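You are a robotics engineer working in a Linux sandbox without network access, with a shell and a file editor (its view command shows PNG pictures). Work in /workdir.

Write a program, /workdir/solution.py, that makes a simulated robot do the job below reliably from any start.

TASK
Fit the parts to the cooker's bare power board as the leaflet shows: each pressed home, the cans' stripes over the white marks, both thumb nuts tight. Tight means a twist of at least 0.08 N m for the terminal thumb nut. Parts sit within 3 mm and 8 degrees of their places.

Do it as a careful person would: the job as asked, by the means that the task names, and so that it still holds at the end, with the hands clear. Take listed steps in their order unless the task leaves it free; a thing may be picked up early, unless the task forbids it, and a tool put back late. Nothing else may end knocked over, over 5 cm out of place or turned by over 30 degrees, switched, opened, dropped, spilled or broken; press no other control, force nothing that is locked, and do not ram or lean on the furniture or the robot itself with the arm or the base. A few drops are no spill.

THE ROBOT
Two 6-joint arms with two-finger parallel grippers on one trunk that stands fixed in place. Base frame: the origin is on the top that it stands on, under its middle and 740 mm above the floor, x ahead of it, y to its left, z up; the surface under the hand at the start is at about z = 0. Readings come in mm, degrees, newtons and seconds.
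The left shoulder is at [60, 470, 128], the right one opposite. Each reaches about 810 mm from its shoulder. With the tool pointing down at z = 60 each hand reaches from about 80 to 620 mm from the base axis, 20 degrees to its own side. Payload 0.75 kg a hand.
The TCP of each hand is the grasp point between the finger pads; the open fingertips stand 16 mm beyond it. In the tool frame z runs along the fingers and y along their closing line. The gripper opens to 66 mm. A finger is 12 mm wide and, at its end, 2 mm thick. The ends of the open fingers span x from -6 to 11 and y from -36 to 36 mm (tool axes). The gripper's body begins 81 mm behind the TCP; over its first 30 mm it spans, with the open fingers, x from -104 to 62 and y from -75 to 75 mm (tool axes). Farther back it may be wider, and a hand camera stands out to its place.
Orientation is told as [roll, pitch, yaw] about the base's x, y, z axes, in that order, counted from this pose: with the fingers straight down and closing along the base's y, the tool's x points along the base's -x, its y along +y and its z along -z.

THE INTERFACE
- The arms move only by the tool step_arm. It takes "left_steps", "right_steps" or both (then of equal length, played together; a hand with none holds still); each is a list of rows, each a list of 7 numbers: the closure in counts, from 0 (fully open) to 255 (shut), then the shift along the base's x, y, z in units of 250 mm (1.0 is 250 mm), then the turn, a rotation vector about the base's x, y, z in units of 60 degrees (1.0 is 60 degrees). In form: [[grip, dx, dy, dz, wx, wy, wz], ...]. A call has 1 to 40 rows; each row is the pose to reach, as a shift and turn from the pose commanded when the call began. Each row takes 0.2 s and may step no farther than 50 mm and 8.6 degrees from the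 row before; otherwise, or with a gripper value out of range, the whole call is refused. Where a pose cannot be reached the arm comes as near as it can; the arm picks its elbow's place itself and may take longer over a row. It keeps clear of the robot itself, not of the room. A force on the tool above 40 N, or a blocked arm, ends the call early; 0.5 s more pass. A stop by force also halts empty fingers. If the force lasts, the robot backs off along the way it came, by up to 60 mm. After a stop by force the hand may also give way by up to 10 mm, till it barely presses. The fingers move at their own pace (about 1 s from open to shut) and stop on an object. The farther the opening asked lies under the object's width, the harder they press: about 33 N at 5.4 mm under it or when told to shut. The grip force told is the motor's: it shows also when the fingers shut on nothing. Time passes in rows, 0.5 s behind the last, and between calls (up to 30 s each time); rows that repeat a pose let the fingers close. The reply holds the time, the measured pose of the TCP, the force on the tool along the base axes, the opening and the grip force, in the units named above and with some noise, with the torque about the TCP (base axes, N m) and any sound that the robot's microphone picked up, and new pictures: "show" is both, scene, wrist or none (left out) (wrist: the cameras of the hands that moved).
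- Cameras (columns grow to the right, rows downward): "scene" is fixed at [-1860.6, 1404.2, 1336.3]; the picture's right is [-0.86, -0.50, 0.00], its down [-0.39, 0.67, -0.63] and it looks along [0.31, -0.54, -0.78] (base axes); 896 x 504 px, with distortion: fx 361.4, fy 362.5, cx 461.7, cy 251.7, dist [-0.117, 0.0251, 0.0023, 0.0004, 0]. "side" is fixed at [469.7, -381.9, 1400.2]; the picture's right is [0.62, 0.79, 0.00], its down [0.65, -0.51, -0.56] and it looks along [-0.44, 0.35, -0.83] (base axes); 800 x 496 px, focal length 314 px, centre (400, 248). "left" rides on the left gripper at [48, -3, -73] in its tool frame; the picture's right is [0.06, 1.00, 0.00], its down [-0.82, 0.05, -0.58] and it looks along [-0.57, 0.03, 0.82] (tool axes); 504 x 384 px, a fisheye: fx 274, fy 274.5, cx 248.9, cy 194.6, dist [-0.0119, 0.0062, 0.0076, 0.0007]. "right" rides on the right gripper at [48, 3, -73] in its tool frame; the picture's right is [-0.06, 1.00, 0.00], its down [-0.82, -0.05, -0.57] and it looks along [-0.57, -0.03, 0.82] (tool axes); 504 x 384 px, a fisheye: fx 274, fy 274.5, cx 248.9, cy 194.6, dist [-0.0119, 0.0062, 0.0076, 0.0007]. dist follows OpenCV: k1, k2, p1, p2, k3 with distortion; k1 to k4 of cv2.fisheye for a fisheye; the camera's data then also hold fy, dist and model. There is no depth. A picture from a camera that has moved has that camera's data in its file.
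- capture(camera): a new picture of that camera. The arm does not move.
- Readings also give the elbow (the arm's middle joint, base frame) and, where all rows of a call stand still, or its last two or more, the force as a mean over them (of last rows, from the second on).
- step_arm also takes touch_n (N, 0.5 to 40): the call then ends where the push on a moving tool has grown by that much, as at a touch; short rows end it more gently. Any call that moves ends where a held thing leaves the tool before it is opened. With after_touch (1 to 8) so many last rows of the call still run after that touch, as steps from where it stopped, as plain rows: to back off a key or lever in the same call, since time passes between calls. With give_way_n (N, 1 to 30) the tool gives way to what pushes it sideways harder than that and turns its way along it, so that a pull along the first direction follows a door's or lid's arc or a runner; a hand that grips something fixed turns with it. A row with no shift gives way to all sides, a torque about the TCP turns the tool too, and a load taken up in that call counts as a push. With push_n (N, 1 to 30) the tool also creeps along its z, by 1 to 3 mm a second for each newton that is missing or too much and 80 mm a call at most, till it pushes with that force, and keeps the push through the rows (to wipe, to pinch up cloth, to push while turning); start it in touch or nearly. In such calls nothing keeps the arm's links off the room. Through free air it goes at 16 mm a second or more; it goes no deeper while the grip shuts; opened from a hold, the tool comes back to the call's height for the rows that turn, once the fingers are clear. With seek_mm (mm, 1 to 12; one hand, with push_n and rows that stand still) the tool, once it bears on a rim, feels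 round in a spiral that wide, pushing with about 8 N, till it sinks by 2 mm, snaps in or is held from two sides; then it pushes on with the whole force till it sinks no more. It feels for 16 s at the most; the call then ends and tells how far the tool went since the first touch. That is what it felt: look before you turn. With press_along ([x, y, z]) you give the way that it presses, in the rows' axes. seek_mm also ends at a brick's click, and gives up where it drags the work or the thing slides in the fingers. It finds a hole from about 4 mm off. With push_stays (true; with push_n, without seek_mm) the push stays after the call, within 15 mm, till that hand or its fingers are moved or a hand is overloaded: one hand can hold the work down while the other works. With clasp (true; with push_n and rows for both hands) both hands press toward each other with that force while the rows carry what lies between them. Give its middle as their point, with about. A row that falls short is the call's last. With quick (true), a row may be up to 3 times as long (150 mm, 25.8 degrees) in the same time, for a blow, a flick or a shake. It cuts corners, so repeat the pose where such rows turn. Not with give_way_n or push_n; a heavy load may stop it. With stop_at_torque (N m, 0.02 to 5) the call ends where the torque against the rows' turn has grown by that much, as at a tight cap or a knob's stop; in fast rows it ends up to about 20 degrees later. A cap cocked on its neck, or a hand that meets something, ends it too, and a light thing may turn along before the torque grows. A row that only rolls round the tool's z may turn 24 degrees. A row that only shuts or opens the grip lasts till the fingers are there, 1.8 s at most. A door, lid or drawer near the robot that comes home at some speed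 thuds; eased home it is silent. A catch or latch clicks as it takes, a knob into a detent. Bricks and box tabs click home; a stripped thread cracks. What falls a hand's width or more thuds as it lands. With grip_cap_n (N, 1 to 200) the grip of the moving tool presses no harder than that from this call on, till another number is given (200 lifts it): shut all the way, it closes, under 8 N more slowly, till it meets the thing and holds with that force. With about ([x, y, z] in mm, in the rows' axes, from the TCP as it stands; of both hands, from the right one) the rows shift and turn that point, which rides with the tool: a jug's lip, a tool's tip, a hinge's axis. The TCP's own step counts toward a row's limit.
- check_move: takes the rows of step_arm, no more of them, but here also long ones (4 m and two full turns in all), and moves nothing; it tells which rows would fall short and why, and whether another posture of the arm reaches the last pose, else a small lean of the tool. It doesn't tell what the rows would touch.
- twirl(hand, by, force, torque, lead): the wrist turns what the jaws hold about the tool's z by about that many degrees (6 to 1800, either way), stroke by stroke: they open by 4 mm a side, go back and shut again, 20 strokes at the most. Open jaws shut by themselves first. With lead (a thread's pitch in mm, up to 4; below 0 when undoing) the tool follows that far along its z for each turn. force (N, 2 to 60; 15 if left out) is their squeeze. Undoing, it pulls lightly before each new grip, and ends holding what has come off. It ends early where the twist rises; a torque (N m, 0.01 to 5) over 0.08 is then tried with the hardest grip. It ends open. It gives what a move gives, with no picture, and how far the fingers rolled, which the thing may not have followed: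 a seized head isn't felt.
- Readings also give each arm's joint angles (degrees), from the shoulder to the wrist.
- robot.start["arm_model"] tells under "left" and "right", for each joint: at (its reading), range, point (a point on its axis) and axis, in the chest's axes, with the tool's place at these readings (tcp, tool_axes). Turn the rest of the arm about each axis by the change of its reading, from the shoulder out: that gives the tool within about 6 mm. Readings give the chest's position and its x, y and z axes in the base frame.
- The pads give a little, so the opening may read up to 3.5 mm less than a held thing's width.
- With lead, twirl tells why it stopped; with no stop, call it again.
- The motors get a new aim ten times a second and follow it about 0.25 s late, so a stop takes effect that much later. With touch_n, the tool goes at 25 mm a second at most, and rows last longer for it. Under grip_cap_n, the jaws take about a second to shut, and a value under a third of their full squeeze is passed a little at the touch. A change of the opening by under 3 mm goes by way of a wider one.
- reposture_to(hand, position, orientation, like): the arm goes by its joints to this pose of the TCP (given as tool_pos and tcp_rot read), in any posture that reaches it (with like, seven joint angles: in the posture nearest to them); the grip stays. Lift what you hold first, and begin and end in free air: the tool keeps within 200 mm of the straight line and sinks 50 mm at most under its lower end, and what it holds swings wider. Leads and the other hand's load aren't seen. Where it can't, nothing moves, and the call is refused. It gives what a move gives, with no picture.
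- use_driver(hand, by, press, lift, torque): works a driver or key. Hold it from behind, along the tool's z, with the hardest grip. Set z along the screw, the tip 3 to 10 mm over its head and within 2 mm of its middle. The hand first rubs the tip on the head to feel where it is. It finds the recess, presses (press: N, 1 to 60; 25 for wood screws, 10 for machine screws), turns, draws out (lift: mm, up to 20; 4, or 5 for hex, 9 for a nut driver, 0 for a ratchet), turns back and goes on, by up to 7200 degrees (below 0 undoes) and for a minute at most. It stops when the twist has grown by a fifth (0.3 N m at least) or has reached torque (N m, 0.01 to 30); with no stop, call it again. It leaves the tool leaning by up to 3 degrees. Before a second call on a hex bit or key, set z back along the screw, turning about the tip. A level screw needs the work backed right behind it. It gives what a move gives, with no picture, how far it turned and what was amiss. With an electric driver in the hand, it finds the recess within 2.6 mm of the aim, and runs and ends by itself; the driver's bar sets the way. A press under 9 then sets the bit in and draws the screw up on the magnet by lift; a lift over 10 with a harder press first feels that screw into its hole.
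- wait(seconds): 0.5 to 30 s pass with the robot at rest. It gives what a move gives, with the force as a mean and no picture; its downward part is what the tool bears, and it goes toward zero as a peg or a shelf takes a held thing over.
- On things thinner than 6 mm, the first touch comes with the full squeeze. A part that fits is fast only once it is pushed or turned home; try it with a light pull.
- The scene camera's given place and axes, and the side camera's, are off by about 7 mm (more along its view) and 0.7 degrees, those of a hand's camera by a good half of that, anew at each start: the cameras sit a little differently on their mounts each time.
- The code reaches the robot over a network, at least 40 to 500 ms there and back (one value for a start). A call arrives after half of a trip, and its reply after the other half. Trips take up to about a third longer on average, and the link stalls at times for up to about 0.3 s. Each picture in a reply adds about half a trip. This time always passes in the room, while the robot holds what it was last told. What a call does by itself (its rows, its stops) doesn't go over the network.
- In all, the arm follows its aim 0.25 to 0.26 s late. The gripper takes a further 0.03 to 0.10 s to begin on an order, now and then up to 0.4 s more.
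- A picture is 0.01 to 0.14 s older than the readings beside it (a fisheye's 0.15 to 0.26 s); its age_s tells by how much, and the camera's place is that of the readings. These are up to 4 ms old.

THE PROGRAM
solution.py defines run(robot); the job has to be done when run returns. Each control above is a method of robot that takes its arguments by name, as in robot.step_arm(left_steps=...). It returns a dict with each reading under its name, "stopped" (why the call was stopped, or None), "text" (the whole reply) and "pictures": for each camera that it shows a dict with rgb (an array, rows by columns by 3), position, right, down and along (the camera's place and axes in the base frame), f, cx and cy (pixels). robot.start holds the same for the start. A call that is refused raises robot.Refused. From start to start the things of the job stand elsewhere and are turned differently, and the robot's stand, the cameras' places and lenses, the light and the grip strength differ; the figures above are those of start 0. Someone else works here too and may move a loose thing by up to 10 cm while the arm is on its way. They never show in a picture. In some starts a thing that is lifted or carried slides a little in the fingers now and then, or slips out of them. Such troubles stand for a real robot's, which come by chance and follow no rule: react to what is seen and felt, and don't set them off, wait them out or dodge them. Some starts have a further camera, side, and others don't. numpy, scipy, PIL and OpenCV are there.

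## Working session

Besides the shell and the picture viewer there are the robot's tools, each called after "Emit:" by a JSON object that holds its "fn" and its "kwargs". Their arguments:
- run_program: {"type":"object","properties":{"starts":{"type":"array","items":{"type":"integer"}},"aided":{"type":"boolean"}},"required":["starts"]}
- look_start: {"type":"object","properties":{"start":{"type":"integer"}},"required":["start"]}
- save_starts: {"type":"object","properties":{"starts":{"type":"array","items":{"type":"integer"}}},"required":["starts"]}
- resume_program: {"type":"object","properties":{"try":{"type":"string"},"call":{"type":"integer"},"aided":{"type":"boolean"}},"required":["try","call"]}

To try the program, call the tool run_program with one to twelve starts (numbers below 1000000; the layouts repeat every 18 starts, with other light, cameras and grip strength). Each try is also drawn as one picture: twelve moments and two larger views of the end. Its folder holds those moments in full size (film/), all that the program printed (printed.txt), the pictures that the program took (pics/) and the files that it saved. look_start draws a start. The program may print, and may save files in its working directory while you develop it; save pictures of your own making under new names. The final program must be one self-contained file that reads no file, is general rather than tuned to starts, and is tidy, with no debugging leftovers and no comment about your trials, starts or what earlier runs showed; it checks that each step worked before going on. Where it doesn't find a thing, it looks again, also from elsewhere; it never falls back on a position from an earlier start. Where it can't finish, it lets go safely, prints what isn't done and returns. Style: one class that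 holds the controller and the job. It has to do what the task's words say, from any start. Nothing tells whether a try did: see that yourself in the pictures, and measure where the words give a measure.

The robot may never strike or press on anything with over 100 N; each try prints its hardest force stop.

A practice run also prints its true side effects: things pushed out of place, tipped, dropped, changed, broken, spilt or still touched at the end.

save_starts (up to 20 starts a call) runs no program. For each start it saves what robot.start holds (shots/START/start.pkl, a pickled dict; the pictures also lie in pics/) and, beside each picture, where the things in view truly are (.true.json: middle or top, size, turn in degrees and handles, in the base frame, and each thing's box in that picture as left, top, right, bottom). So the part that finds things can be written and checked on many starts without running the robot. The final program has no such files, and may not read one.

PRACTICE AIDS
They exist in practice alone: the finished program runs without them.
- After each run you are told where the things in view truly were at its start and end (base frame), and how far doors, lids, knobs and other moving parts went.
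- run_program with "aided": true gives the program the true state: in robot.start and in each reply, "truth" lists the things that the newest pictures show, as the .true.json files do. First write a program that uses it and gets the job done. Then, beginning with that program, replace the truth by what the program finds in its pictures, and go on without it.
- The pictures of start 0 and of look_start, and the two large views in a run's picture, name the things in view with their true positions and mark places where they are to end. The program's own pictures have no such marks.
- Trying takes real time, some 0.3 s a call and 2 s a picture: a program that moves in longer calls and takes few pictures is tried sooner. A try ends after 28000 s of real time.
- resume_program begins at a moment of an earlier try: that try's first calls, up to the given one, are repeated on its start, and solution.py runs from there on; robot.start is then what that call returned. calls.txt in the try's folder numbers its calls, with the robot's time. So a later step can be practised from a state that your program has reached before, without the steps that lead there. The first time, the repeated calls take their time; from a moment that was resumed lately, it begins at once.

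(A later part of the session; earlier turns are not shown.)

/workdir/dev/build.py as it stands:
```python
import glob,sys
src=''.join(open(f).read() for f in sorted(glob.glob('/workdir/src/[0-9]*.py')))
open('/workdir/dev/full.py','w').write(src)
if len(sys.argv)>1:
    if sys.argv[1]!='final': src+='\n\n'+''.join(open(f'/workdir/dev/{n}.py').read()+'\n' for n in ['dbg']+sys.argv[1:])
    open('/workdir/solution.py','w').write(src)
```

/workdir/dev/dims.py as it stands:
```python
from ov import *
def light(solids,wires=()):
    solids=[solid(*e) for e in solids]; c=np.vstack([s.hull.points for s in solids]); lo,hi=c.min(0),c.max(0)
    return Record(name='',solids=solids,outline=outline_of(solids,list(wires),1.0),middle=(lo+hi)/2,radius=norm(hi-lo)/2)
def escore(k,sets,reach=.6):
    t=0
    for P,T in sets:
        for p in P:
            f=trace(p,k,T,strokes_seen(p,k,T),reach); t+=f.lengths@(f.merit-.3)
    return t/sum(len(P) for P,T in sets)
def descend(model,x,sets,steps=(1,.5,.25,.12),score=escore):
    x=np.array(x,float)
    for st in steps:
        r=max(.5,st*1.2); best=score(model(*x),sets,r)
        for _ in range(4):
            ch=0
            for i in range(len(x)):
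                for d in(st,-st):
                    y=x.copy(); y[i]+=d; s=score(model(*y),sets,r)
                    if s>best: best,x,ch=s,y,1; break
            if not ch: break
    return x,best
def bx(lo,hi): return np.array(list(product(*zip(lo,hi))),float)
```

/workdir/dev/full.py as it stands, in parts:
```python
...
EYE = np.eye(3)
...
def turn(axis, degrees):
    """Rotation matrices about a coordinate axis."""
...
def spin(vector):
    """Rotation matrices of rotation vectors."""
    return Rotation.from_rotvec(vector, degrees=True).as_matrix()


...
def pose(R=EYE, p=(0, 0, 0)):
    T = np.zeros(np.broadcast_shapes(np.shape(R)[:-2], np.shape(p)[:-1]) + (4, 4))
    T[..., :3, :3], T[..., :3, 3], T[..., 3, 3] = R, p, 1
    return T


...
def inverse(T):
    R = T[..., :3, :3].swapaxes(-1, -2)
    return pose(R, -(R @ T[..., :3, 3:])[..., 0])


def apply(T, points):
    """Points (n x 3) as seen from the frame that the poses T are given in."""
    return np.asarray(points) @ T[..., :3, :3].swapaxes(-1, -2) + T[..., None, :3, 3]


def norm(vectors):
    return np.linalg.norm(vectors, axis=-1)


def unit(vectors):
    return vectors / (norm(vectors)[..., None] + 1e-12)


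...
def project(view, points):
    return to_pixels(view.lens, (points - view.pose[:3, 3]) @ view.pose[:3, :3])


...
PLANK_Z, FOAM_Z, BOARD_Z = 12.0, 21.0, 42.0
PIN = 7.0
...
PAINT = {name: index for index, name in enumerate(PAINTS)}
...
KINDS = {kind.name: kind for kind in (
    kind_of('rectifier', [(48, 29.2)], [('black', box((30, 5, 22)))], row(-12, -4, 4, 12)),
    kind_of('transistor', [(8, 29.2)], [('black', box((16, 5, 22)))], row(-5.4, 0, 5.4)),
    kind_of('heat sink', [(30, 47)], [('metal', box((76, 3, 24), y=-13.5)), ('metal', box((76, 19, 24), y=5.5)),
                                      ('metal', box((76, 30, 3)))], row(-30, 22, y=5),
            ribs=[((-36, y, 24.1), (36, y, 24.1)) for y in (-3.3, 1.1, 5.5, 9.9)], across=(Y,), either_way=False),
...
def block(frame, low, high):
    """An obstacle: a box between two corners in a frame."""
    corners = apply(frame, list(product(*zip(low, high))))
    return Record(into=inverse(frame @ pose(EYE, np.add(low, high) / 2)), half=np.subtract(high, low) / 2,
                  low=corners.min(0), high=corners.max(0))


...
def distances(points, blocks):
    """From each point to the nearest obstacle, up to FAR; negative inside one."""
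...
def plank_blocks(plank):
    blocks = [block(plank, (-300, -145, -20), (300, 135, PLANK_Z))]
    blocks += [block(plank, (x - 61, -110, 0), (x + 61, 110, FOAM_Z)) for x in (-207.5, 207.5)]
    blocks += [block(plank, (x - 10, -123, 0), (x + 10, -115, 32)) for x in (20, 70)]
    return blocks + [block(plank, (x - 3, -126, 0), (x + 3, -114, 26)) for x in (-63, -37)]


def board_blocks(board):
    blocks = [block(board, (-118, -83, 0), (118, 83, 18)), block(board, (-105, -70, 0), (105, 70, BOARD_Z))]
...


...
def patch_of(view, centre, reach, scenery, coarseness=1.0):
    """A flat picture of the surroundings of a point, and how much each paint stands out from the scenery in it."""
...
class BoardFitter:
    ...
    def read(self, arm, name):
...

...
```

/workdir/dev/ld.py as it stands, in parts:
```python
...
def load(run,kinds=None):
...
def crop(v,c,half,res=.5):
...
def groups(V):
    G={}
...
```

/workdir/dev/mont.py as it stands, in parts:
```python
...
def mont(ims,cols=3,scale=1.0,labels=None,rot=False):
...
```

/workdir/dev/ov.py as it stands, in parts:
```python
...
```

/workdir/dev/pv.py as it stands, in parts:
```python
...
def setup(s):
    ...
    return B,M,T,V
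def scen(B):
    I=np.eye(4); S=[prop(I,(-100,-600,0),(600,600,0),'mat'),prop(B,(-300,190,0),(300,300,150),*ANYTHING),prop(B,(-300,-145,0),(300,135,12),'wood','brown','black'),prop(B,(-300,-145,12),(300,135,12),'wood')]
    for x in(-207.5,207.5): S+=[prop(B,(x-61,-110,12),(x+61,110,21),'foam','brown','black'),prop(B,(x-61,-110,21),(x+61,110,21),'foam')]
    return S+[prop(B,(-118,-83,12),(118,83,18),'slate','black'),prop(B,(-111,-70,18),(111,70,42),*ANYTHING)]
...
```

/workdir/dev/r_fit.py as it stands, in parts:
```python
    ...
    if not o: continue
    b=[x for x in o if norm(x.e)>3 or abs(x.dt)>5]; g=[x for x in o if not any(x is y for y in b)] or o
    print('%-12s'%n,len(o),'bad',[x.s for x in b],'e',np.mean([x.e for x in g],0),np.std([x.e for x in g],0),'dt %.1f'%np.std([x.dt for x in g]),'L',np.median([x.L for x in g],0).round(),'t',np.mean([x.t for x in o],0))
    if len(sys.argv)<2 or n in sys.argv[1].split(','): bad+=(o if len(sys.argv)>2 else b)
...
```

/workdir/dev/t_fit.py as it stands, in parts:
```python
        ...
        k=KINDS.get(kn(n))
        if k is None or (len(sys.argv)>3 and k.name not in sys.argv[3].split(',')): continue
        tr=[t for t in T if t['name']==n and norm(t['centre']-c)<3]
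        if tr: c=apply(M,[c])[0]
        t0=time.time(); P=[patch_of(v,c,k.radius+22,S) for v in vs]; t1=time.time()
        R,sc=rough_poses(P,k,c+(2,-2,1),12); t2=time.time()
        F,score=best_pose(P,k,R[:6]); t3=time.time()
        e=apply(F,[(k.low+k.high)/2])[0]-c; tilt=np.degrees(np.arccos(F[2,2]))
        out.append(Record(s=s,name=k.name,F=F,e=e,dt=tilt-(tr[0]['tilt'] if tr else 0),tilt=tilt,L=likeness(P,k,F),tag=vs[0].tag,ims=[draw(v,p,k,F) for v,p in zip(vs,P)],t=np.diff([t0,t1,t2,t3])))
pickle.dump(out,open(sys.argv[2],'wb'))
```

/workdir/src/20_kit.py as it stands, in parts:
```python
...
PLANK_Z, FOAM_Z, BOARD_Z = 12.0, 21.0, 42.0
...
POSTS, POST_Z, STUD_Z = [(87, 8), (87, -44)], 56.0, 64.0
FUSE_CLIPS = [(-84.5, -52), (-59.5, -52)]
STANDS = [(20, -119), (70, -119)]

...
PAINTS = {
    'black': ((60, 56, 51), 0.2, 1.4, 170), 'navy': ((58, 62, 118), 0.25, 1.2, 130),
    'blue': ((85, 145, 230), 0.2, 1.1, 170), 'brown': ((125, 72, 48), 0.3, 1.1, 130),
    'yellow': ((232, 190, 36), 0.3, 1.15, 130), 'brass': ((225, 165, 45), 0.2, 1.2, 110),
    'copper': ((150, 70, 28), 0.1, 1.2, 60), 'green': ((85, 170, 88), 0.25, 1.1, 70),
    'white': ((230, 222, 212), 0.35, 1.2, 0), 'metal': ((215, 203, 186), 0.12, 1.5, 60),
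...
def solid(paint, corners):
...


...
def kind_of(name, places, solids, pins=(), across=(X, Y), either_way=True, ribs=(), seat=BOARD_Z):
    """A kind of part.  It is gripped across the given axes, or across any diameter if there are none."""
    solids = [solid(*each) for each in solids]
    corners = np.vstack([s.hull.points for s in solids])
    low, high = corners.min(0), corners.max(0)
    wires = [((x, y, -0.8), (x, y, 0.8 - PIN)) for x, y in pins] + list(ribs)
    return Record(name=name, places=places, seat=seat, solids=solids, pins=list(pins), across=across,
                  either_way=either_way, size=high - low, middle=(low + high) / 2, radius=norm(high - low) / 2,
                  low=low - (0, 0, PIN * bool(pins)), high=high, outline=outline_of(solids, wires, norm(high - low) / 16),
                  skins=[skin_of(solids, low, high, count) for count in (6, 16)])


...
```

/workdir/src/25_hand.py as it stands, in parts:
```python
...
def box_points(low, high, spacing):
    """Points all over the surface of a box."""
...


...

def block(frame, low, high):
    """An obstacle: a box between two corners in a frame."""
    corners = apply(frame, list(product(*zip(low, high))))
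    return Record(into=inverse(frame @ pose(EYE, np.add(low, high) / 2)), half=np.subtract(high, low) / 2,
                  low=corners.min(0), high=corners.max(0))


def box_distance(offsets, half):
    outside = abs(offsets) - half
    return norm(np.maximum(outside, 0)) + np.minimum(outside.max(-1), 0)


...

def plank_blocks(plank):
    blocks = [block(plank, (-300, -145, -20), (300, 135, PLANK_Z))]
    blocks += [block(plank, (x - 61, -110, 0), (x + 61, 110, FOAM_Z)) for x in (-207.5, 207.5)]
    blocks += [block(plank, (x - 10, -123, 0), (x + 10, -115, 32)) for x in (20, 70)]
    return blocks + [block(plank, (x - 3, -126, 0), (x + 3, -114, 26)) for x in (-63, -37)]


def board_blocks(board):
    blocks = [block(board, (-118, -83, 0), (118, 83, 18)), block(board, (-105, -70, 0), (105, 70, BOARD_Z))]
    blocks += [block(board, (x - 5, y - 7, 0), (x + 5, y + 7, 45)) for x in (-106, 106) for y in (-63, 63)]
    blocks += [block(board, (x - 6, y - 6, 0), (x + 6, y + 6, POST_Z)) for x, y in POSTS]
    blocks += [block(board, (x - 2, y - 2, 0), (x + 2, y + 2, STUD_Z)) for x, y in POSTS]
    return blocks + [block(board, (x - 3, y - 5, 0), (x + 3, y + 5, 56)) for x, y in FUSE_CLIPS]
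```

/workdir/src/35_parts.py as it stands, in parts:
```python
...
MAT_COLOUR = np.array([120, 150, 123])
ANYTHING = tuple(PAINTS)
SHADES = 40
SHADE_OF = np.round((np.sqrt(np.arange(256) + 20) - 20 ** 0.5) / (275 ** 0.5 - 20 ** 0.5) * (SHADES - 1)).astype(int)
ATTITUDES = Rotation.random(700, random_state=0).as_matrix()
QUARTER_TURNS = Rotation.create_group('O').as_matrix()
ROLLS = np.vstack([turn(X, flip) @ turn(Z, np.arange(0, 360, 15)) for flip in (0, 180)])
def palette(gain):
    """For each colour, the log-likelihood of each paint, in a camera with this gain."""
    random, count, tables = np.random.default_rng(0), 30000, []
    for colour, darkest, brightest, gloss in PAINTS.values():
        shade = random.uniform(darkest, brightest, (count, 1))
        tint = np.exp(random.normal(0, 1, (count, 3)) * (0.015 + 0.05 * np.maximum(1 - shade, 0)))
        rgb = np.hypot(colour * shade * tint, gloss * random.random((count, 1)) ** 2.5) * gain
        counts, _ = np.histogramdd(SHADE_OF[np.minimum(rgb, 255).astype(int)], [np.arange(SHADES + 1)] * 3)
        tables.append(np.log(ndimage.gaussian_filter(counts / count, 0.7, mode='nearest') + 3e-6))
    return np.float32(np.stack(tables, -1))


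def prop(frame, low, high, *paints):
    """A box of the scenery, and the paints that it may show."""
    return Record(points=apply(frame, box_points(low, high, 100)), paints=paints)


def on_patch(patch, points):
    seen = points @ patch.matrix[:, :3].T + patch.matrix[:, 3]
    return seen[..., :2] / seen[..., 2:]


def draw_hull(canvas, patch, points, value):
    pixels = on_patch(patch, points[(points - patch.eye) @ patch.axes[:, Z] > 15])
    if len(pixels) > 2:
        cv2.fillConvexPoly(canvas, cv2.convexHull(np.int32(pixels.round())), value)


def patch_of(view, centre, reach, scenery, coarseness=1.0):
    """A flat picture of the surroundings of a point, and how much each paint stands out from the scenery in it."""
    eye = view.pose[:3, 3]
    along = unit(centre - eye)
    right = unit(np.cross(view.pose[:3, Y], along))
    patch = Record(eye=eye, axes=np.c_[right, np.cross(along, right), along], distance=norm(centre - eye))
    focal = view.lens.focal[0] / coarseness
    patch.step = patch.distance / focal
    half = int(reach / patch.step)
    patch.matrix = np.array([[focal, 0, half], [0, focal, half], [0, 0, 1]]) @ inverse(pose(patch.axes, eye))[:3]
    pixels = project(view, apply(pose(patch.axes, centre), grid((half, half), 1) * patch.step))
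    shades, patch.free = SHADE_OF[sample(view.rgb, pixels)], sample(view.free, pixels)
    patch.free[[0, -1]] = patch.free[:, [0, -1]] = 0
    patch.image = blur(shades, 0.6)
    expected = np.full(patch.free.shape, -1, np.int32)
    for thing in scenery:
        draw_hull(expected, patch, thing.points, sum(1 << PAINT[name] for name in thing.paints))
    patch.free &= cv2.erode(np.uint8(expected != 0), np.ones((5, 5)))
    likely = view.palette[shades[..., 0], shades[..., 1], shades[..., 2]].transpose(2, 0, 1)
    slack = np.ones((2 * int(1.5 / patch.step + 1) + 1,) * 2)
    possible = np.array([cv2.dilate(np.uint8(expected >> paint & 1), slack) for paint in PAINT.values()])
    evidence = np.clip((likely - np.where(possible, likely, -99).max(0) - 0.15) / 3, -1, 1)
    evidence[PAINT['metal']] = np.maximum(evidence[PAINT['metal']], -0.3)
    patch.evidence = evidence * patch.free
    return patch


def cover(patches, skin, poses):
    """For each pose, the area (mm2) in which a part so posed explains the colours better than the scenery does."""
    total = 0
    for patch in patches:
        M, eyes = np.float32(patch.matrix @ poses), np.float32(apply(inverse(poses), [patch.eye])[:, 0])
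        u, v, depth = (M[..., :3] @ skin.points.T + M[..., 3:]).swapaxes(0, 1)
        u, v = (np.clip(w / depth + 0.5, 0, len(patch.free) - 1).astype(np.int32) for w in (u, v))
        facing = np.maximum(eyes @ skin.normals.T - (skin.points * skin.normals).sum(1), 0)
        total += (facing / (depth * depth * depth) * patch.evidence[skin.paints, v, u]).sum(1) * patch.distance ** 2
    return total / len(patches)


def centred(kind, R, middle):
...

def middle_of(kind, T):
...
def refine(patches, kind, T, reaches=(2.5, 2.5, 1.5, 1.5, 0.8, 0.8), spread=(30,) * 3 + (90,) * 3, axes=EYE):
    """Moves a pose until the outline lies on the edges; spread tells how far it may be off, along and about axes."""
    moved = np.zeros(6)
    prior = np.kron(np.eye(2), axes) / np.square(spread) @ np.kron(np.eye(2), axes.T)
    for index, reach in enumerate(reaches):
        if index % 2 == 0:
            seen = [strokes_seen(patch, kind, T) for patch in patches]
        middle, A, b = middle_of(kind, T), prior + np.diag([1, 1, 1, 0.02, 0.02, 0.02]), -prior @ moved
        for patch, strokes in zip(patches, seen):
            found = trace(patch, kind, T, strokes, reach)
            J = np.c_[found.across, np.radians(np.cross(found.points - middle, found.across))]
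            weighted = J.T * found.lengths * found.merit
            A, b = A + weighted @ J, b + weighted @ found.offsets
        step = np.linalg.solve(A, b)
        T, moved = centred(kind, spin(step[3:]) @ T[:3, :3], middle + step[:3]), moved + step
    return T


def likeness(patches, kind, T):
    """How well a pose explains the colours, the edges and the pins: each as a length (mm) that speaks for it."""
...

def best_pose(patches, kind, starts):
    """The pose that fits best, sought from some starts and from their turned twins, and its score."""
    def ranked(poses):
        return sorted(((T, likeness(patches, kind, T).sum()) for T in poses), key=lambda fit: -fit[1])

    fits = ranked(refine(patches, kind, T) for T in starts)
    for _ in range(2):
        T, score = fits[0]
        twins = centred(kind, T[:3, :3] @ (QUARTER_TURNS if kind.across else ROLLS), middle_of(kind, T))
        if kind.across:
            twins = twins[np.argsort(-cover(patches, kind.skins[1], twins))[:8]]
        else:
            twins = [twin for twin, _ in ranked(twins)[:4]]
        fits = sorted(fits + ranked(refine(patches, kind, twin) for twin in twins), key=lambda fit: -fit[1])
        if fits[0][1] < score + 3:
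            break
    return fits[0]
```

View /tmp/a.png

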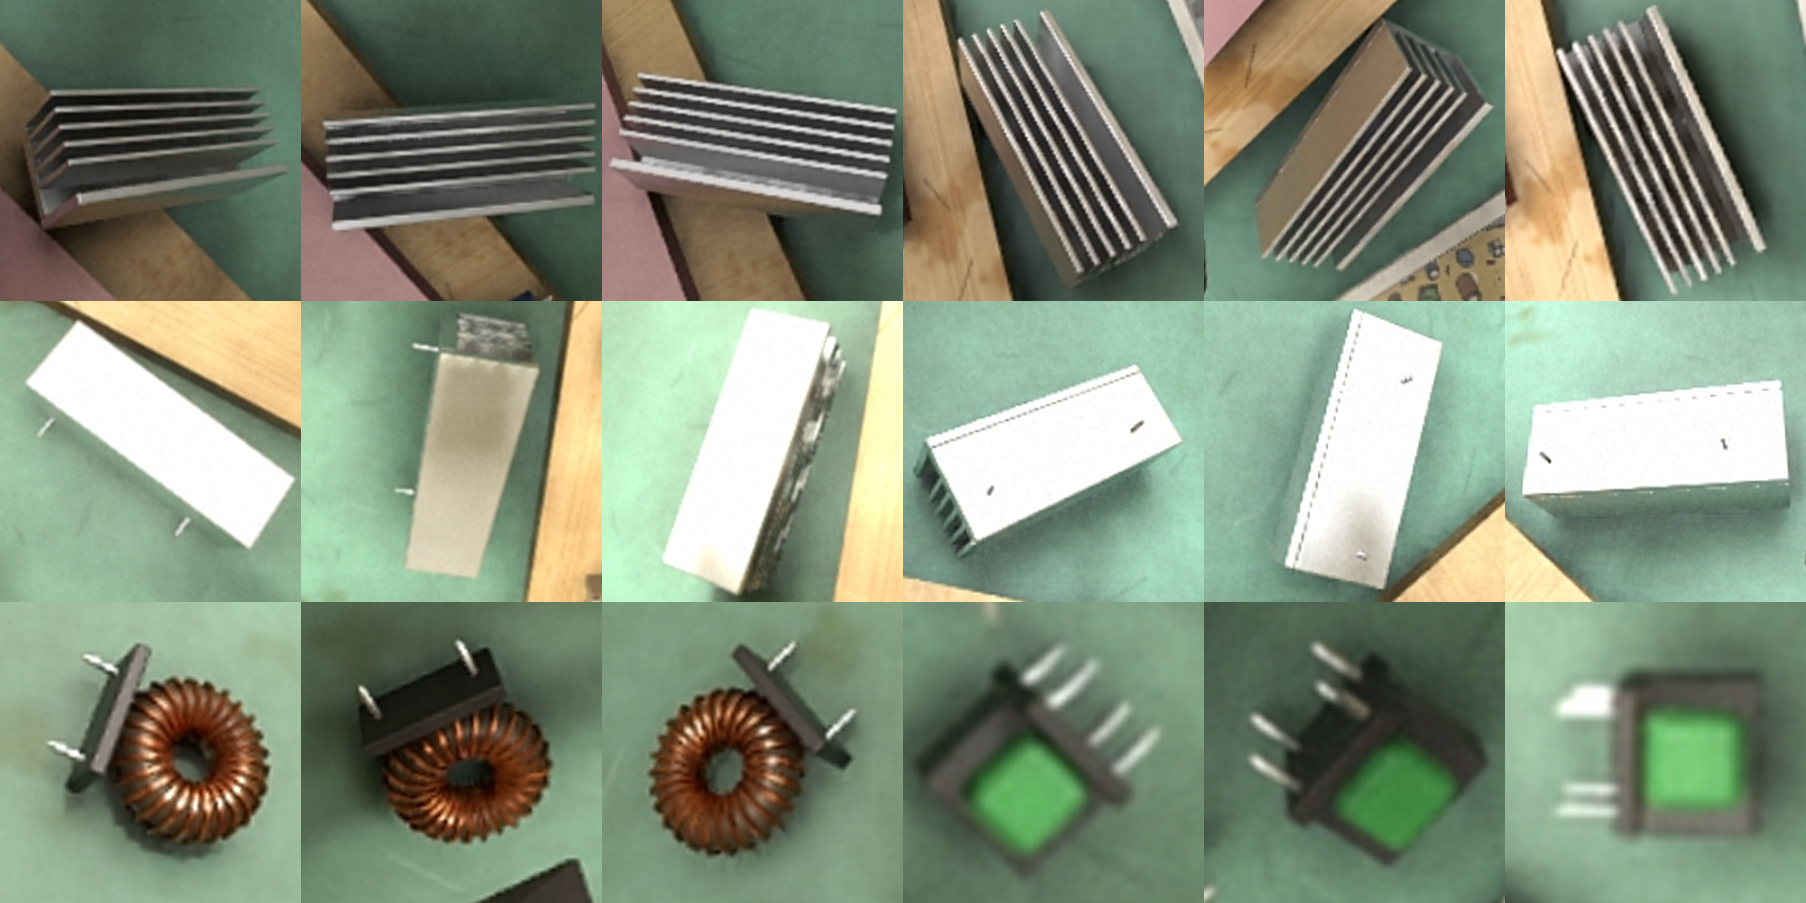

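```bash
cd /workdir/dev; python3 - <<'E'
p='/workdir/src/35_parts.py'; s=open(p).read()
i=s.index("def best_pose")
s=s[:i]+'''def same_way(kind, A, B):
    """Whether two poses of a part differ by little more than its symmetry."""
    R = A[:3, :3].T @ B[:3, :3]
    return R[Z, Z] > 0.9 and (abs(R[X, X]) if kind.either_way else R[X, X]) > 0.9


def best_pose(patches, kind, starts, penalty=lambda T: 0):
    """The pose that fits best, sought from some starts; its score; and its lead over all unlike poses."""
    def ranked(poses):
        return sorted(((T, likeness(patches, kind, T).sum() - penalty(T)) for T in poses), key=lambda fit: -fit[1])

    def twins(T, turns):
        return centred(kind, T[:3, :3] @ turns, middle_of(kind, T))

    def polished(poses):
        rough = ranked(refine(patches, kind, T, (3, 2, 1.2)) for T in poses)
        return ranked(refine(patches, kind, T) for T, _ in rough[:5])

    random, fits = np.random.default_rng(0), polished(starts)
    for _ in range(4):
        T, score = fits[0]
        jolted = twins(T, spin(random.normal(0, 10, (12, 3))))
        jolted[:, :3, 3] += random.normal(0, 2, (12, 3))
        fits = sorted(fits + polished(np.vstack([twins(T, SWIVELS), jolted])), key=lambda fit: -fit[1])
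        alike = ranked(twins(fits[0][0], HALF_TURNS if kind.across else ROLLS))
        fits = sorted(fits + polished(twin for twin, _ in alike[:3]), key=lambda fit: -fit[1])
        if fits[0][1] < score + 3:
            break
    alike = ranked(twins(fits[0][0], HALF_TURNS if kind.across else ROLLS))
    T, score = alike[0]
    return T, score, score - max(s for other, s in fits + alike if not same_way(kind, T, other))


'''
s=s.replace("QUARTER_TURNS = Rotation.create_group('O').as_matrix()","HALF_TURNS = Rotation.create_group('D2').as_matrix()\nSWIVELS = np.vstack([turn(axis, np.arange(30, 360, 30)) for axis in (X, Y, Z)])")
s=s.replace("if index % 2 == 0:","if index % 3 == 0:")
s=s.replace("evidence[PAINT['metal']] = np.maximum(evidence[PAINT['metal']], -0.3)","evidence[PAINT['metal']] = np.maximum(evidence[PAINT['metal']], -0.3) / 3")
open(p,'w').write(s)
p='/workdir/dev/t_fit.py'; s=open(p).read()
s=s.replace("F,score=best_pose(P,k,R[:6])","F,score,lead=best_pose(P,k,R,pen)").replace("tag=vs[0].tag,","tag=vs[0].tag,lead=lead,")
s=s.replace("        t0=time.time(); P","""        BL=[block(np.eye(4),(-900,-900,-99),(900,900,0))]+plank_blocks(B)+board_blocks(B); C=np.vstack([x.hull.points for x in k.solids]+[(*p,-PIN) for p in k.pins]+[k.skins[0].points])
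        def pen(F):
            d=distances(apply(F,C[C[:,2]>=0] if F[2,2]>.99 and abs(F[2,3]-FOAM_Z)<2 else C),BL).min(); return 3*np.clip(abs(d)-2,0,6)
        t0=time.time(); P""")
s=s.replace("if k is None or","if k is None or k.name in('nut','clip','fuse','rectifier','transistor','varistor') or")
open(p,'w').write(s)
p='/workdir/dev/r_fit.py'; s=open(p).read()
s=s.replace("norm(x.e)>3","norm(x.e)>4").replace("'t',np.mean([x.t for x in o],0))","'t %.1f'%np.mean([x.t.sum() for x in o]),'lead',np.sort([x.lead for x in g])[:4].round(),'badlead',np.round([x.lead for x in b]))")
open(p,'w').write(s)
E
python3 build.py; cat > fit.sh <<'E'
python3 t_fit.py "range(20,29)" /tmp/f0.pkl "$@" & python3 t_fit.py "range(29,38)" /tmp/f1.pkl "$@"; wait; python3 r_fit.py
E
time sh fit.sh
```

```text
heat sink    18 bad [23, 26, 27, 28, 29, 32, 33, 34, 35, 36, 37] e [ 0.71  0.2  -0.51] [0.76 0.71 1.42] dt 1.2 L [266. 188.   9.] t 2.6 lead [ 4. 18. 35. 36.] badlead [ 2.  9. 51. 41. 10.  8.  7. 19. 47.  2.  3.]
transformer  18 bad [] e [0.31 0.27 0.17] [1.17 0.87 0.95] dt 1.2 L [76. 47.  0.] t 1.2 lead [46. 51. 51. 61.] badlead []
buzzer       18 bad [25] e [ 0.07 -0.01  0.02] [1.19 0.83 0.94] dt 1.7 L [42. 26. 14.] t 1.3 lead [0. 0. 0. 0.] badlead [0.]
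blue can     36 bad [] e [ 0.23 -0.1   0.51] [0.93 0.82 0.96] dt 1.2 L [85. 54. 13.] t 1.7 lead [2. 2. 4. 8.] badlead []
brown can    18 bad [] e [ 0.2  -0.01 -0.24] [1.22 1.02 1.36] dt 1.2 L [180.  54.  14.] t 1.9 lead [0. 3. 3. 6.] badlead []
yellow box   18 bad [30] e [ 0.2  -0.18 -0.3 ] [1.22 0.68 1.06] dt 1.4 L [377.  64.  15.] t 0.8 lead [13. 14. 14. 15.] badlead [1.]
blue box     18 bad [] e [0.11 0.16 0.43] [1.   0.93 0.95] dt 1.0 L [467.  66.  12.] t 0.8 lead [ 3.  3.  9. 10.] badlead []
black box    18 bad [28] e [ 0.09 -0.15 -0.3 ] [0.95 1.13 0.75] dt 0.9 L [308.  57.  13.] t 1.0 lead [3. 4. 5. 6.] badlead [2.]
choke        18 bad [20, 23, 31, 32] e [ 0.67 -0.54 -0.74] [1.24 0.67 1.08] dt 1.3 L [247.  45.  13.] t 1.5 lead [44. 45. 75. 79.] badlead [29.  5. 60.  8.]
real	2m21.279s
user	4m28.139s
sys	0m0.975s
```

View /tmp/b.png

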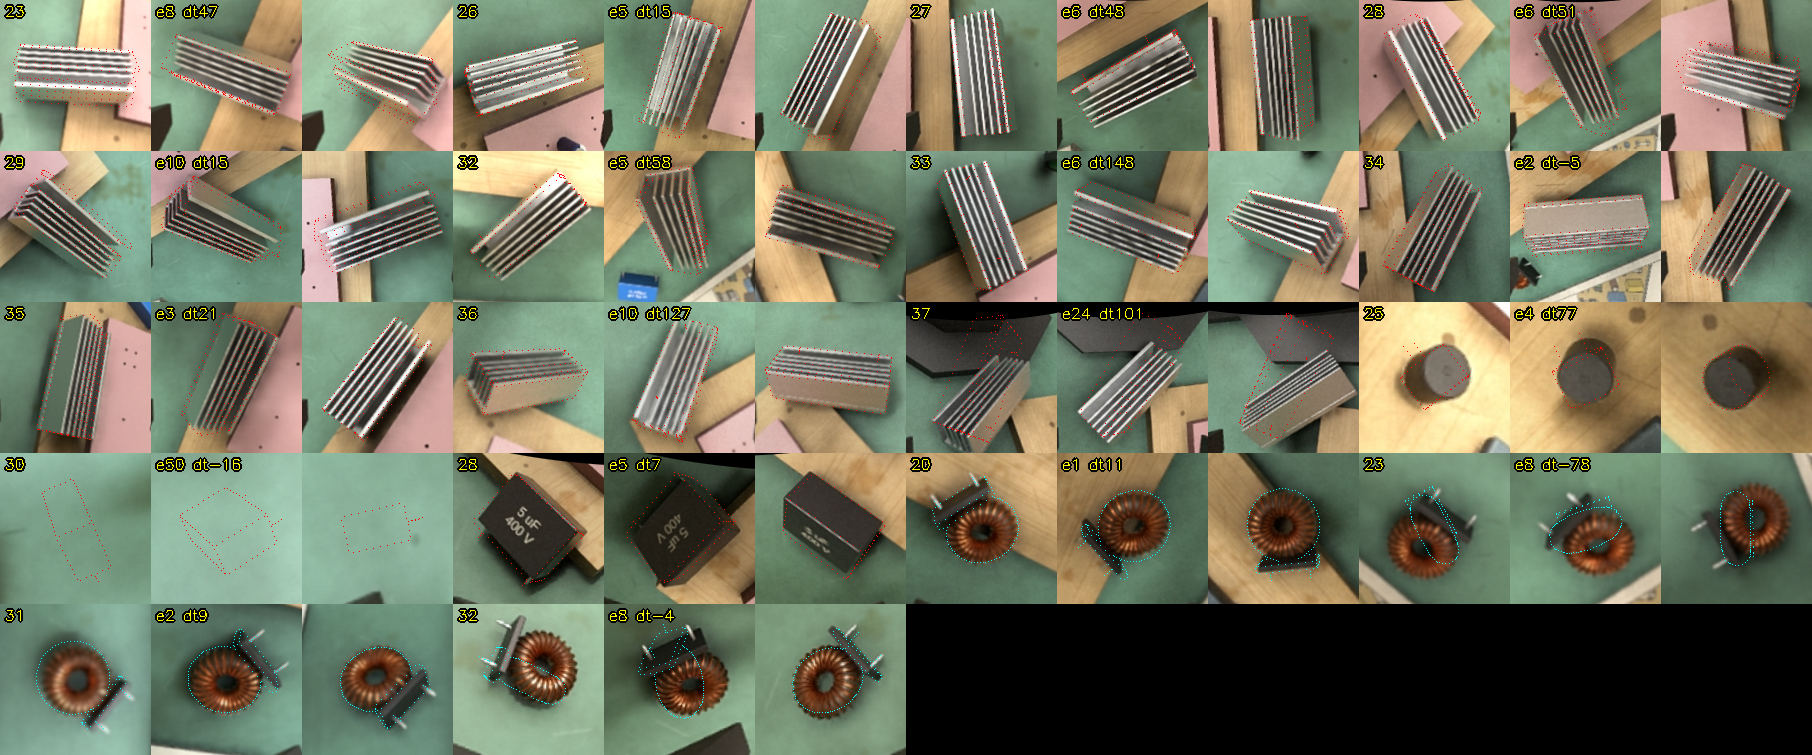

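```bash
cd /workdir/dev; cat > z.py <<'E'
from dims import *
ims=[]
for s,name,pt in ((23,'heat sink','metal'),(32,'heat sink','metal'),(33,'heat sink','metal'),(23,'choke','copper'),(32,'choke','copper'),(28,'black box','black'),(25,'buzzer','black'),(21,'rectifier','black')):
    B,M,T,V=setup(s); S=scen(B)
    for n,c,vs in groups(V):
        if kn(n)==name:
            h=KINDS[name].radius+8; c=apply(M,[c])[0]
            for v in vs[:2]:
                p=patch_of(v,c,h,S); im=crop(v,c,h,h/110)
                ims+=[cv2.resize(im,(220,220)),cv2.resize(cv2.cvtColor(np.uint8(p.evidence[PAINT[pt]]*(3 if pt=='metal' else 1)*127+128),cv2.COLOR_GRAY2BGR),(220,220))]
            if name=='choke':
                px=im.reshape(-1,3)[:,::-1].astype(float); px=px[px[:,0]>1.25*px[:,1]]; px=px[np.argsort(px.sum(1))]
                print([np.median(q,0).tolist() for q in np.array_split(px,10)])
cv2.imwrite('/tmp/a.png',mont(ims,8,1))
E
python3 z.py
```

```text
[[50.0, 25.0, 11.0], [71.0, 37.0, 19.0], [84.0, 46.0, 24.0], [92.0, 50.0, 26.0], [99.0, 53.0, 28.0], [104.0, 56.0, 30.0], [110.0, 61.0, 34.0], [116.0, 66.5, 39.0], [128.0, 74.5, 45.0], [161.0, 91.0, 57.0]]
[[30.0, 15.0, 3.0], [49.0, 24.0, 8.0], [61.0, 30.0, 11.0], [70.0, 35.0, 14.0], [77.5, 40.0, 18.0], [85.0, 46.0, 22.0], [93.0, 51.0, 25.0], [102.0, 56.0, 29.0], [112.0, 65.0, 37.0], [144.0, 87.0, 56.5]]
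```

View /tmp/a.png

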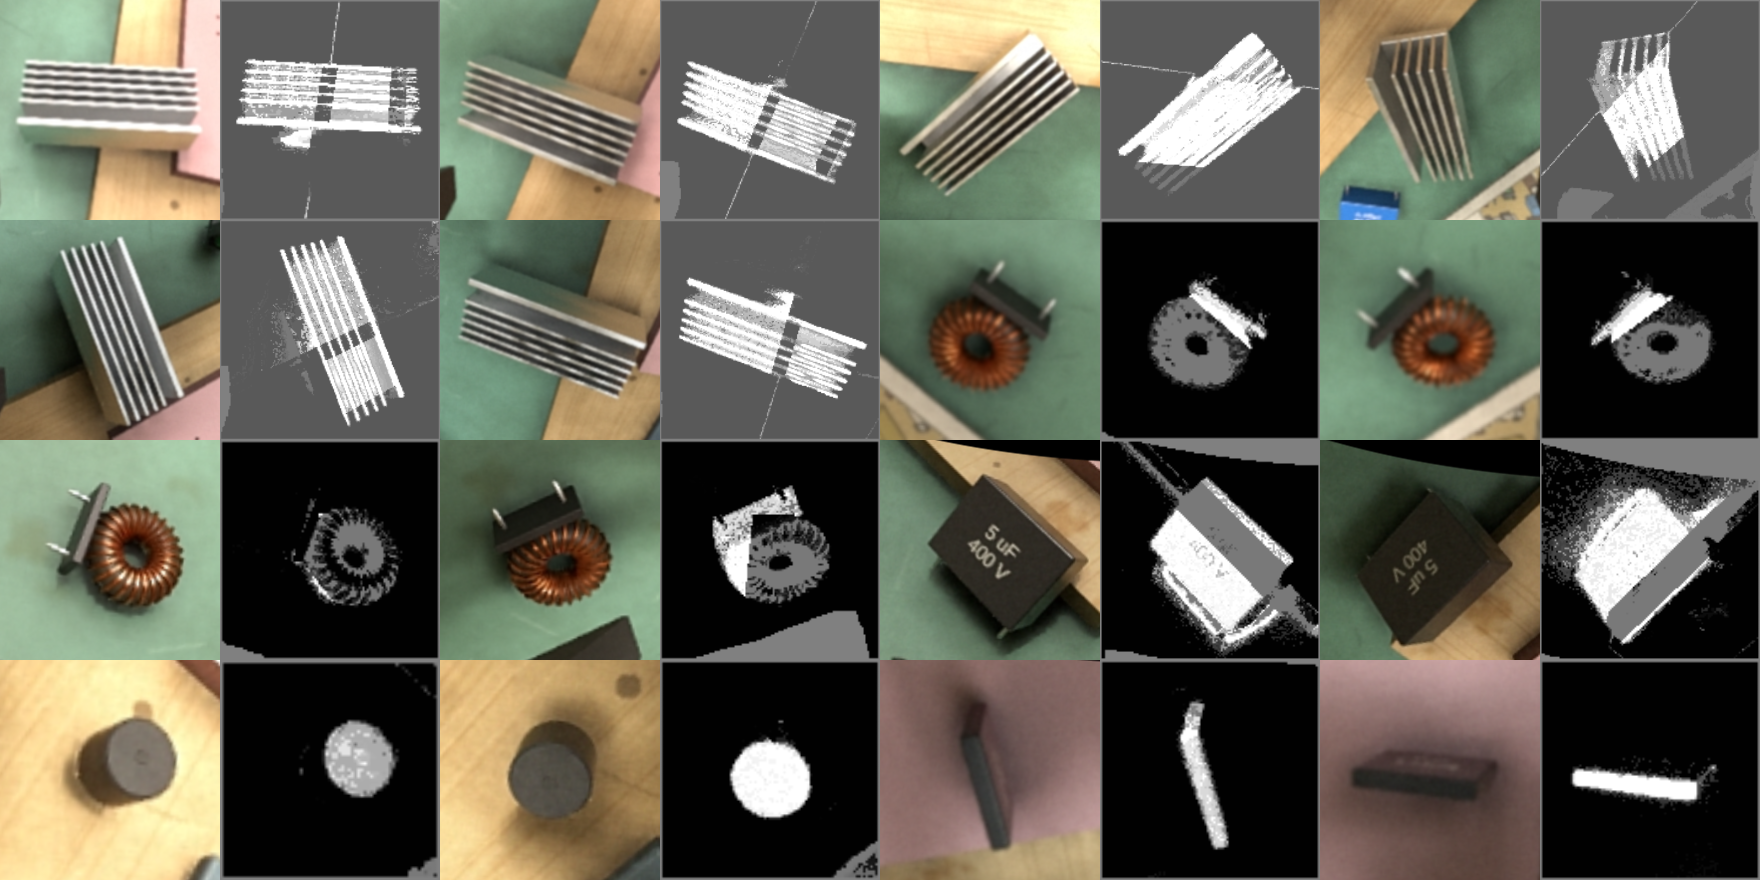

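```bash
cd /workdir/dev; cat > z.py <<'E'
from dims import *
ims=[]
for s in range(20,38):
    T=load(rn(s),['truth'])[0][2]; O=[t for t in T if 'circuit job' in t['name']]; L=[t for t in T if 'leaflet' in t['name']]
    if O and L: print(s,np.subtract(L[0]['centre'],O[0]['centre']),L[0]['yaw'],L[0]['size'],O[0]['centre'],[(t['name'],t['centre']) for t in T if kn(t['name']) not in KINDS and not any(w in t['name'] for w in('leaflet','circuit','hob job'))])
for s in (20,23):
    B,M,T,V=setup(s); L=[t for t in T if 'leaflet' in t['name']][0]
    F=M@pose(turn(Z,L['yaw']),(*L['centre'][:2],0))
    sv=[v for v in V if v.tag=='survey']
    for v in (sv[3],sv[5],sv[13]):
        im=bgr(v).copy()
        for u in project(v,apply(F,[(x,-96.5,0) for x in np.arange(-210,211,10)])).round().astype(int): cv2.circle(im,u.tolist(),1,(0,0,255),-1)
        ims.append(im)
cv2.imwrite('/tmp/a.png',mont(ims,3,1))
E
python3 z.py
```

```text
20 [296.  92. 117.] -90.0 [420.0, 193.0, 265.0] [258.0, 35.0, 16.0] []
21 [312.   7. 117.] -93.0 [420.0, 193.0, 265.0] [208.0, 35.0, 16.0] []
22 [298.  74. 117.] -91.0 [420.0, 193.0, 265.0] [208.0, 35.0, 16.0] []
23 [320. -25. 117.] -90.0 [420.0, 193.0, 265.0] [308.0, 35.0, 16.0] []
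24 [292. -68. 117.] -89.0 [420.0, 193.0, 265.0] [258.0, -15.0, 16.0] []
25 [284. -76. 117.] -90.0 [420.0, 193.0, 265.0] [308.0, 35.0, 16.0] []
26 [287. -36. 117.] -89.0 [420.0, 193.0, 265.0] [258.0, 35.0, 16.0] []
27 [308. -69. 117.] -88.0 [420.0, 193.0, 265.0] [308.0, -15.0, 16.0] []
28 [313.  22. 117.] -90.0 [420.0, 193.0, 265.0] [258.0, -15.0, 16.0] []
30 [310.   1. 117.] -90.0 [420.0, 193.0, 265.0] [208.0, -15.0, 16.0] []
31 [310. -18. 117.] -89.0 [420.0, 193.0, 265.0] [208.0, -65.0, 16.0] []
32 [323.  27. 117.] -90.0 [420.0, 193.0, 265.0] [208.0, -15.0, 16.0] []
33 [320. -51. 117.] -91.0 [420.0, 193.0, 265.0] [258.0, -15.0, 16.0] []
34 [317.  64. 117.] -92.0 [420.0, 193.0, 265.0] [308.0, 35.0, 16.0] []
35 [310.  -3. 117.] -92.0 [420.0, 193.0, 265.0] [258.0, 35.0, 16.0] []
36 [310.   0. 117.] -90.0 [420.0, 193.0, 265.0] [258.0, -15.0, 16.0] []
37 [315.  56. 117.] -90.0 [420.0, 193.0, 265.0] [208.0, 35.0, 16.0] []
```

View /tmp/a.png

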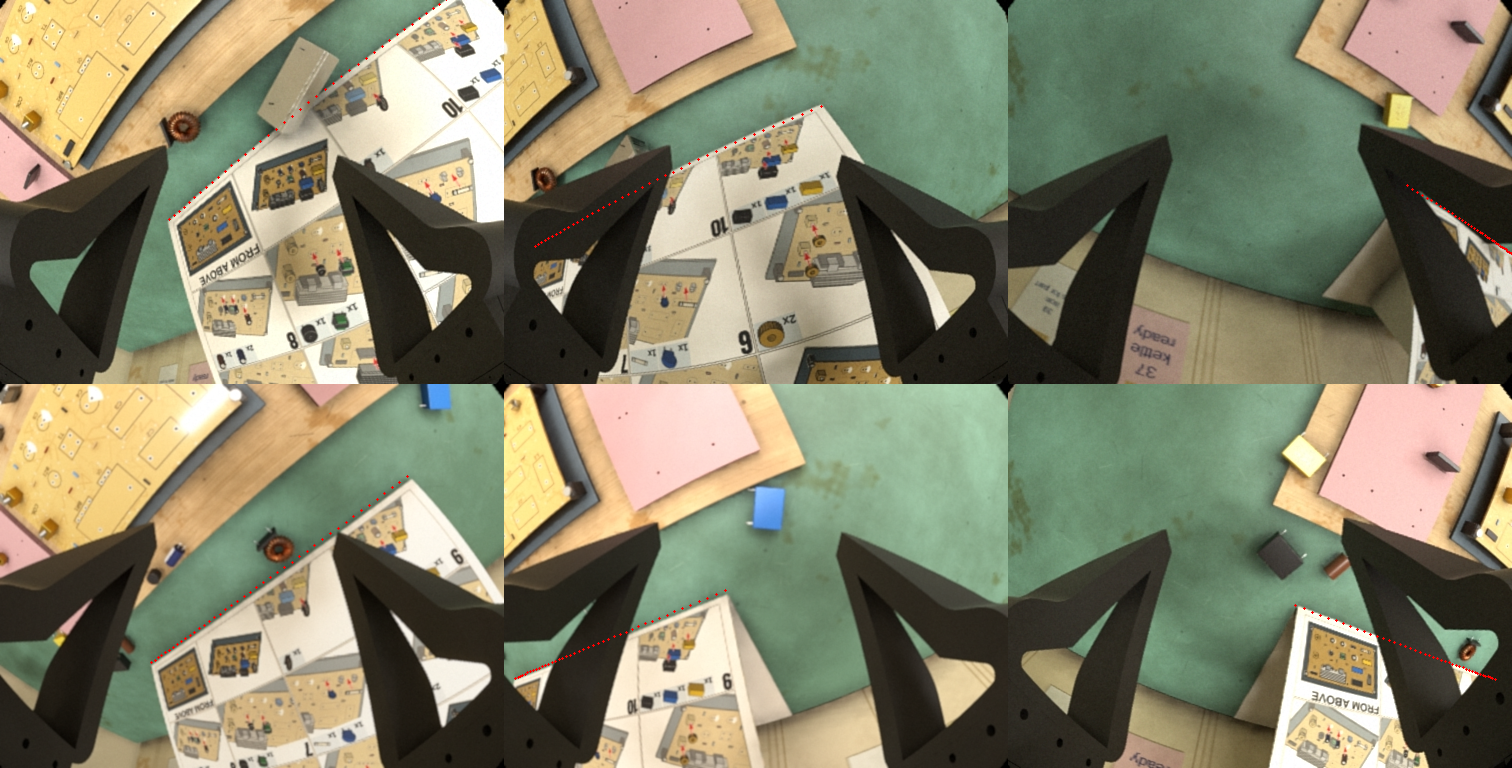

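```bash
cd /workdir/dev; python3 - <<'E'
p='/workdir/src/25_hand.py'; s=open(p).read()
a=s.index("def block("); b=s.index("def box_distance")
s=s[:a]+'''def block(frame, low, high, *paints):
    """A box between two corners in a frame, and the paints that it may show; any, if none is named."""
    points = box_points(low, high, 150)
    corners = apply(frame, points)
    return Record(into=inverse(frame @ pose(EYE, np.add(low, high) / 2)), half=np.subtract(high, low) / 2,
                  low=corners.min(0), high=corners.max(0), corners=corners, top=corners[points[:, Z] == high[Z]],
                  paints=sum(1 << PAINT[name] for name in set(paints or PAINTS)))


'''+s[b:]
a=s.index("def plank_blocks")
s=s[:a]+'''def plank_blocks(plank):
    blocks = [block(plank, (-300, -145, 0), (300, 135, PLANK_Z), 'wood')]
    blocks += [block(plank, (x - 61, -110, 10), (x + 61, 110, FOAM_Z), 'foam') for x in (-207.5, 207.5)]
    blocks += [block(plank, (x - 10, y - 4, 10), (x + 10, y + 4, 32), 'wood', 'white') for x, y in STANDS]
    return blocks + [block(plank, (x - 3, y - 6, 10), (x + 3, y + 6, 25), 'wood', 'metal') for x, y in FUSE_RESTS]


def board_blocks(board):
    blocks = [block(board, (-118, -83, 10), (118, 83, 18), 'slate', 'black')]
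    blocks += [block(board, (-105, -70, 16), (105, 70, BOARD_Z), 'board', 'yellow', 'brass', 'white')]
    blocks += [block(board, (x - 6, y - 7, 16), (x + 6, y + 7, 45)) for x in (-106, 106) for y in (-63, 63)]
    blocks += [block(board, (x - 6.5, y - 6.5, 40), (x + 6.5, y + 6.5, POST_Z)) for x, y in POSTS]
    blocks += [block(board, (x - 2.5, y - 2.5, 50), (x + 2.5, y + 2.5, STUD_Z)) for x, y in POSTS]
    return blocks + [block(board, (x - 3, y - 5, 40), (x + 3, y + 5, 55)) for x, y in FUSE_CLIPS]


'''
open(p,'w').write(s)
p='/workdir/src/20_kit.py'; s=open(p).read()
s=s.replace("STANDS = [(20, -119), (70, -119)]","STANDS, FUSE_RESTS = [(20, -119), (70, -119)], [(-62.5, -120), (-37.5, -120)]")
s=s.replace("""    solids = [solid(*each) for each in solids]
    corners""","""    paints, solids = [paint for paint, _ in solids], [solid(*each) for each in solids]
    corners""").replace("solids=solids, pins","solids=solids, paints=paints, pins")
open(p,'w').write(s)
p='/workdir/src/35_parts.py'; s=open(p).read()
a=s.index("def prop("); b=s.index("def on_patch")
s=s[:a]+s[b:]
s=s.replace('''    for thing in scenery:
        draw_hull(expected, patch, thing.points, sum(1 << PAINT[name] for name in thing.paints))
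''','''    for thing in scenery:
        there, nearer = box_distance(apply(thing.into, [centre, centre - 10 * along]), thing.half)
        behind = nearer > there or thing.high[Z] < centre[Z]
        draw_hull(expected, patch, thing.corners, int(behind) * (thing.paints | IN_SHADE))
        draw_hull(expected, patch, thing.top, int(behind) * thing.paints)
''')
s=s.replace("ANYTHING = tuple(PAINTS)\n","GROUNDS = ('mat', 'wood', 'foam', 'board', 'slate')\nIN_SHADE = 1 << PAINT['brown'] | 1 << PAINT['black']\n")
s=s.replace('''    for colour, darkest, brightest, gloss in PAINTS.values():
''','''    for name, (colour, darkest, brightest, gloss) in PAINTS.items():
''').replace('''        rgb = np.hypot(colour * shade * tint, gloss * random.random((count, 1)) ** 2.5) * gain
''','''        sheen = gloss * random.random((count, 1)) ** 2.5 * np.ones(3)
        if name not in GROUNDS:
            sheen[::3] = random.choice([PAINTS[ground][0] for ground in GROUNDS[:3]], count // 3)
            sheen[::3] *= random.uniform(0.08, 0.35, (count // 3, 1))
        rgb = np.hypot(colour * shade * tint, sheen) * gain
''')
s=s.replace("np.maximum(evidence[PAINT['metal']], -0.3) / 3","np.maximum(evidence[PAINT['metal']], -0.7) / 2")
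s=s.replace('''    total = 0
    for patch in patches:
        M, eyes''','''    total = 0
    telling = np.float32(np.clip(2 * poses[:, Z, :3] @ unit(skin.normals).T - 0.5, 0.1 + 0.9 * (skin.paints != PAINT['metal']), 1))
    for patch in patches:
        M, eyes''').replace("total += (facing / (depth","total += (telling * facing / (depth")
open(p,'w').write(s)
p='/workdir/dev/pv.py'; s=open(p).read()
a=s.index("def scen"); b=s.index("def draw")
s=s[:a]+'''def scen(B,M=None,T=()):
    I=np.eye(4); S=[block(I,(-200,-600,-50),(640,600,0),'mat')]+[block(I,(-140,y-100,0),(160,y+100,20)) for y in(-470,470)]+[block(I,(-50,-50,0),(50,50,45))]
    for L in T:
        if 'leaflet' in L['name']: S.append(block(M@pose(turn(Z,L['yaw']),(*L['centre'][:2],0))@pose(turn(X,54),(0,-96.5,0)),(-210,0,-2),(210,327,0)))
    return S+plank_blocks(B)+board_blocks(B)
'''+s[b:]
open(p,'w').write(s)
E
sed -i 's/S=scen(B)/S=scen(B,M,T)/' t_fit.py; python3 build.py; time sh fit.sh "heat sink,choke,buzzer,black box,transformer"
```

```text
heat sink    18 bad [21, 23, 26, 27, 28, 29, 32, 33, 36] e [ 0.46  0.36 -0.16] [0.68 0.81 1.34] dt 1.9 L [423. 221.   7.] t 1.8 lead [12. 24. 35. 37.] badlead [ 8. 18.  5. 22. 45. 18. 36. 19.  2.]
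transformer  18 bad [] e [0.28 0.29 0.16] [1.16 0.86 0.95] dt 1.0 L [83. 47.  0.] t 1.1 lead [51. 52. 53. 53.] badlead []
buzzer       18 bad [25] e [ 0.08 -0.    0.02] [1.2  0.83 0.93] dt 1.8 L [46. 26. 14.] t 1.3 lead [0. 0. 0. 0.] badlead [2.]
black box    18 bad [28] e [ 0.11  0.   -0.24] [0.96 0.87 0.91] dt 1.0 L [386.  57.  13.] t 0.9 lead [3. 4. 4. 6.] badlead [2.]
choke        18 bad [] e [ 0.69 -0.37 -0.61] [1.1  0.7  1.07] dt 1.7 L [272.  40.  13.] t 1.4 lead [55. 66. 76. 81.] badlead []
real	1m9.718s
user	2m7.699s
sys	0m1.085s
```

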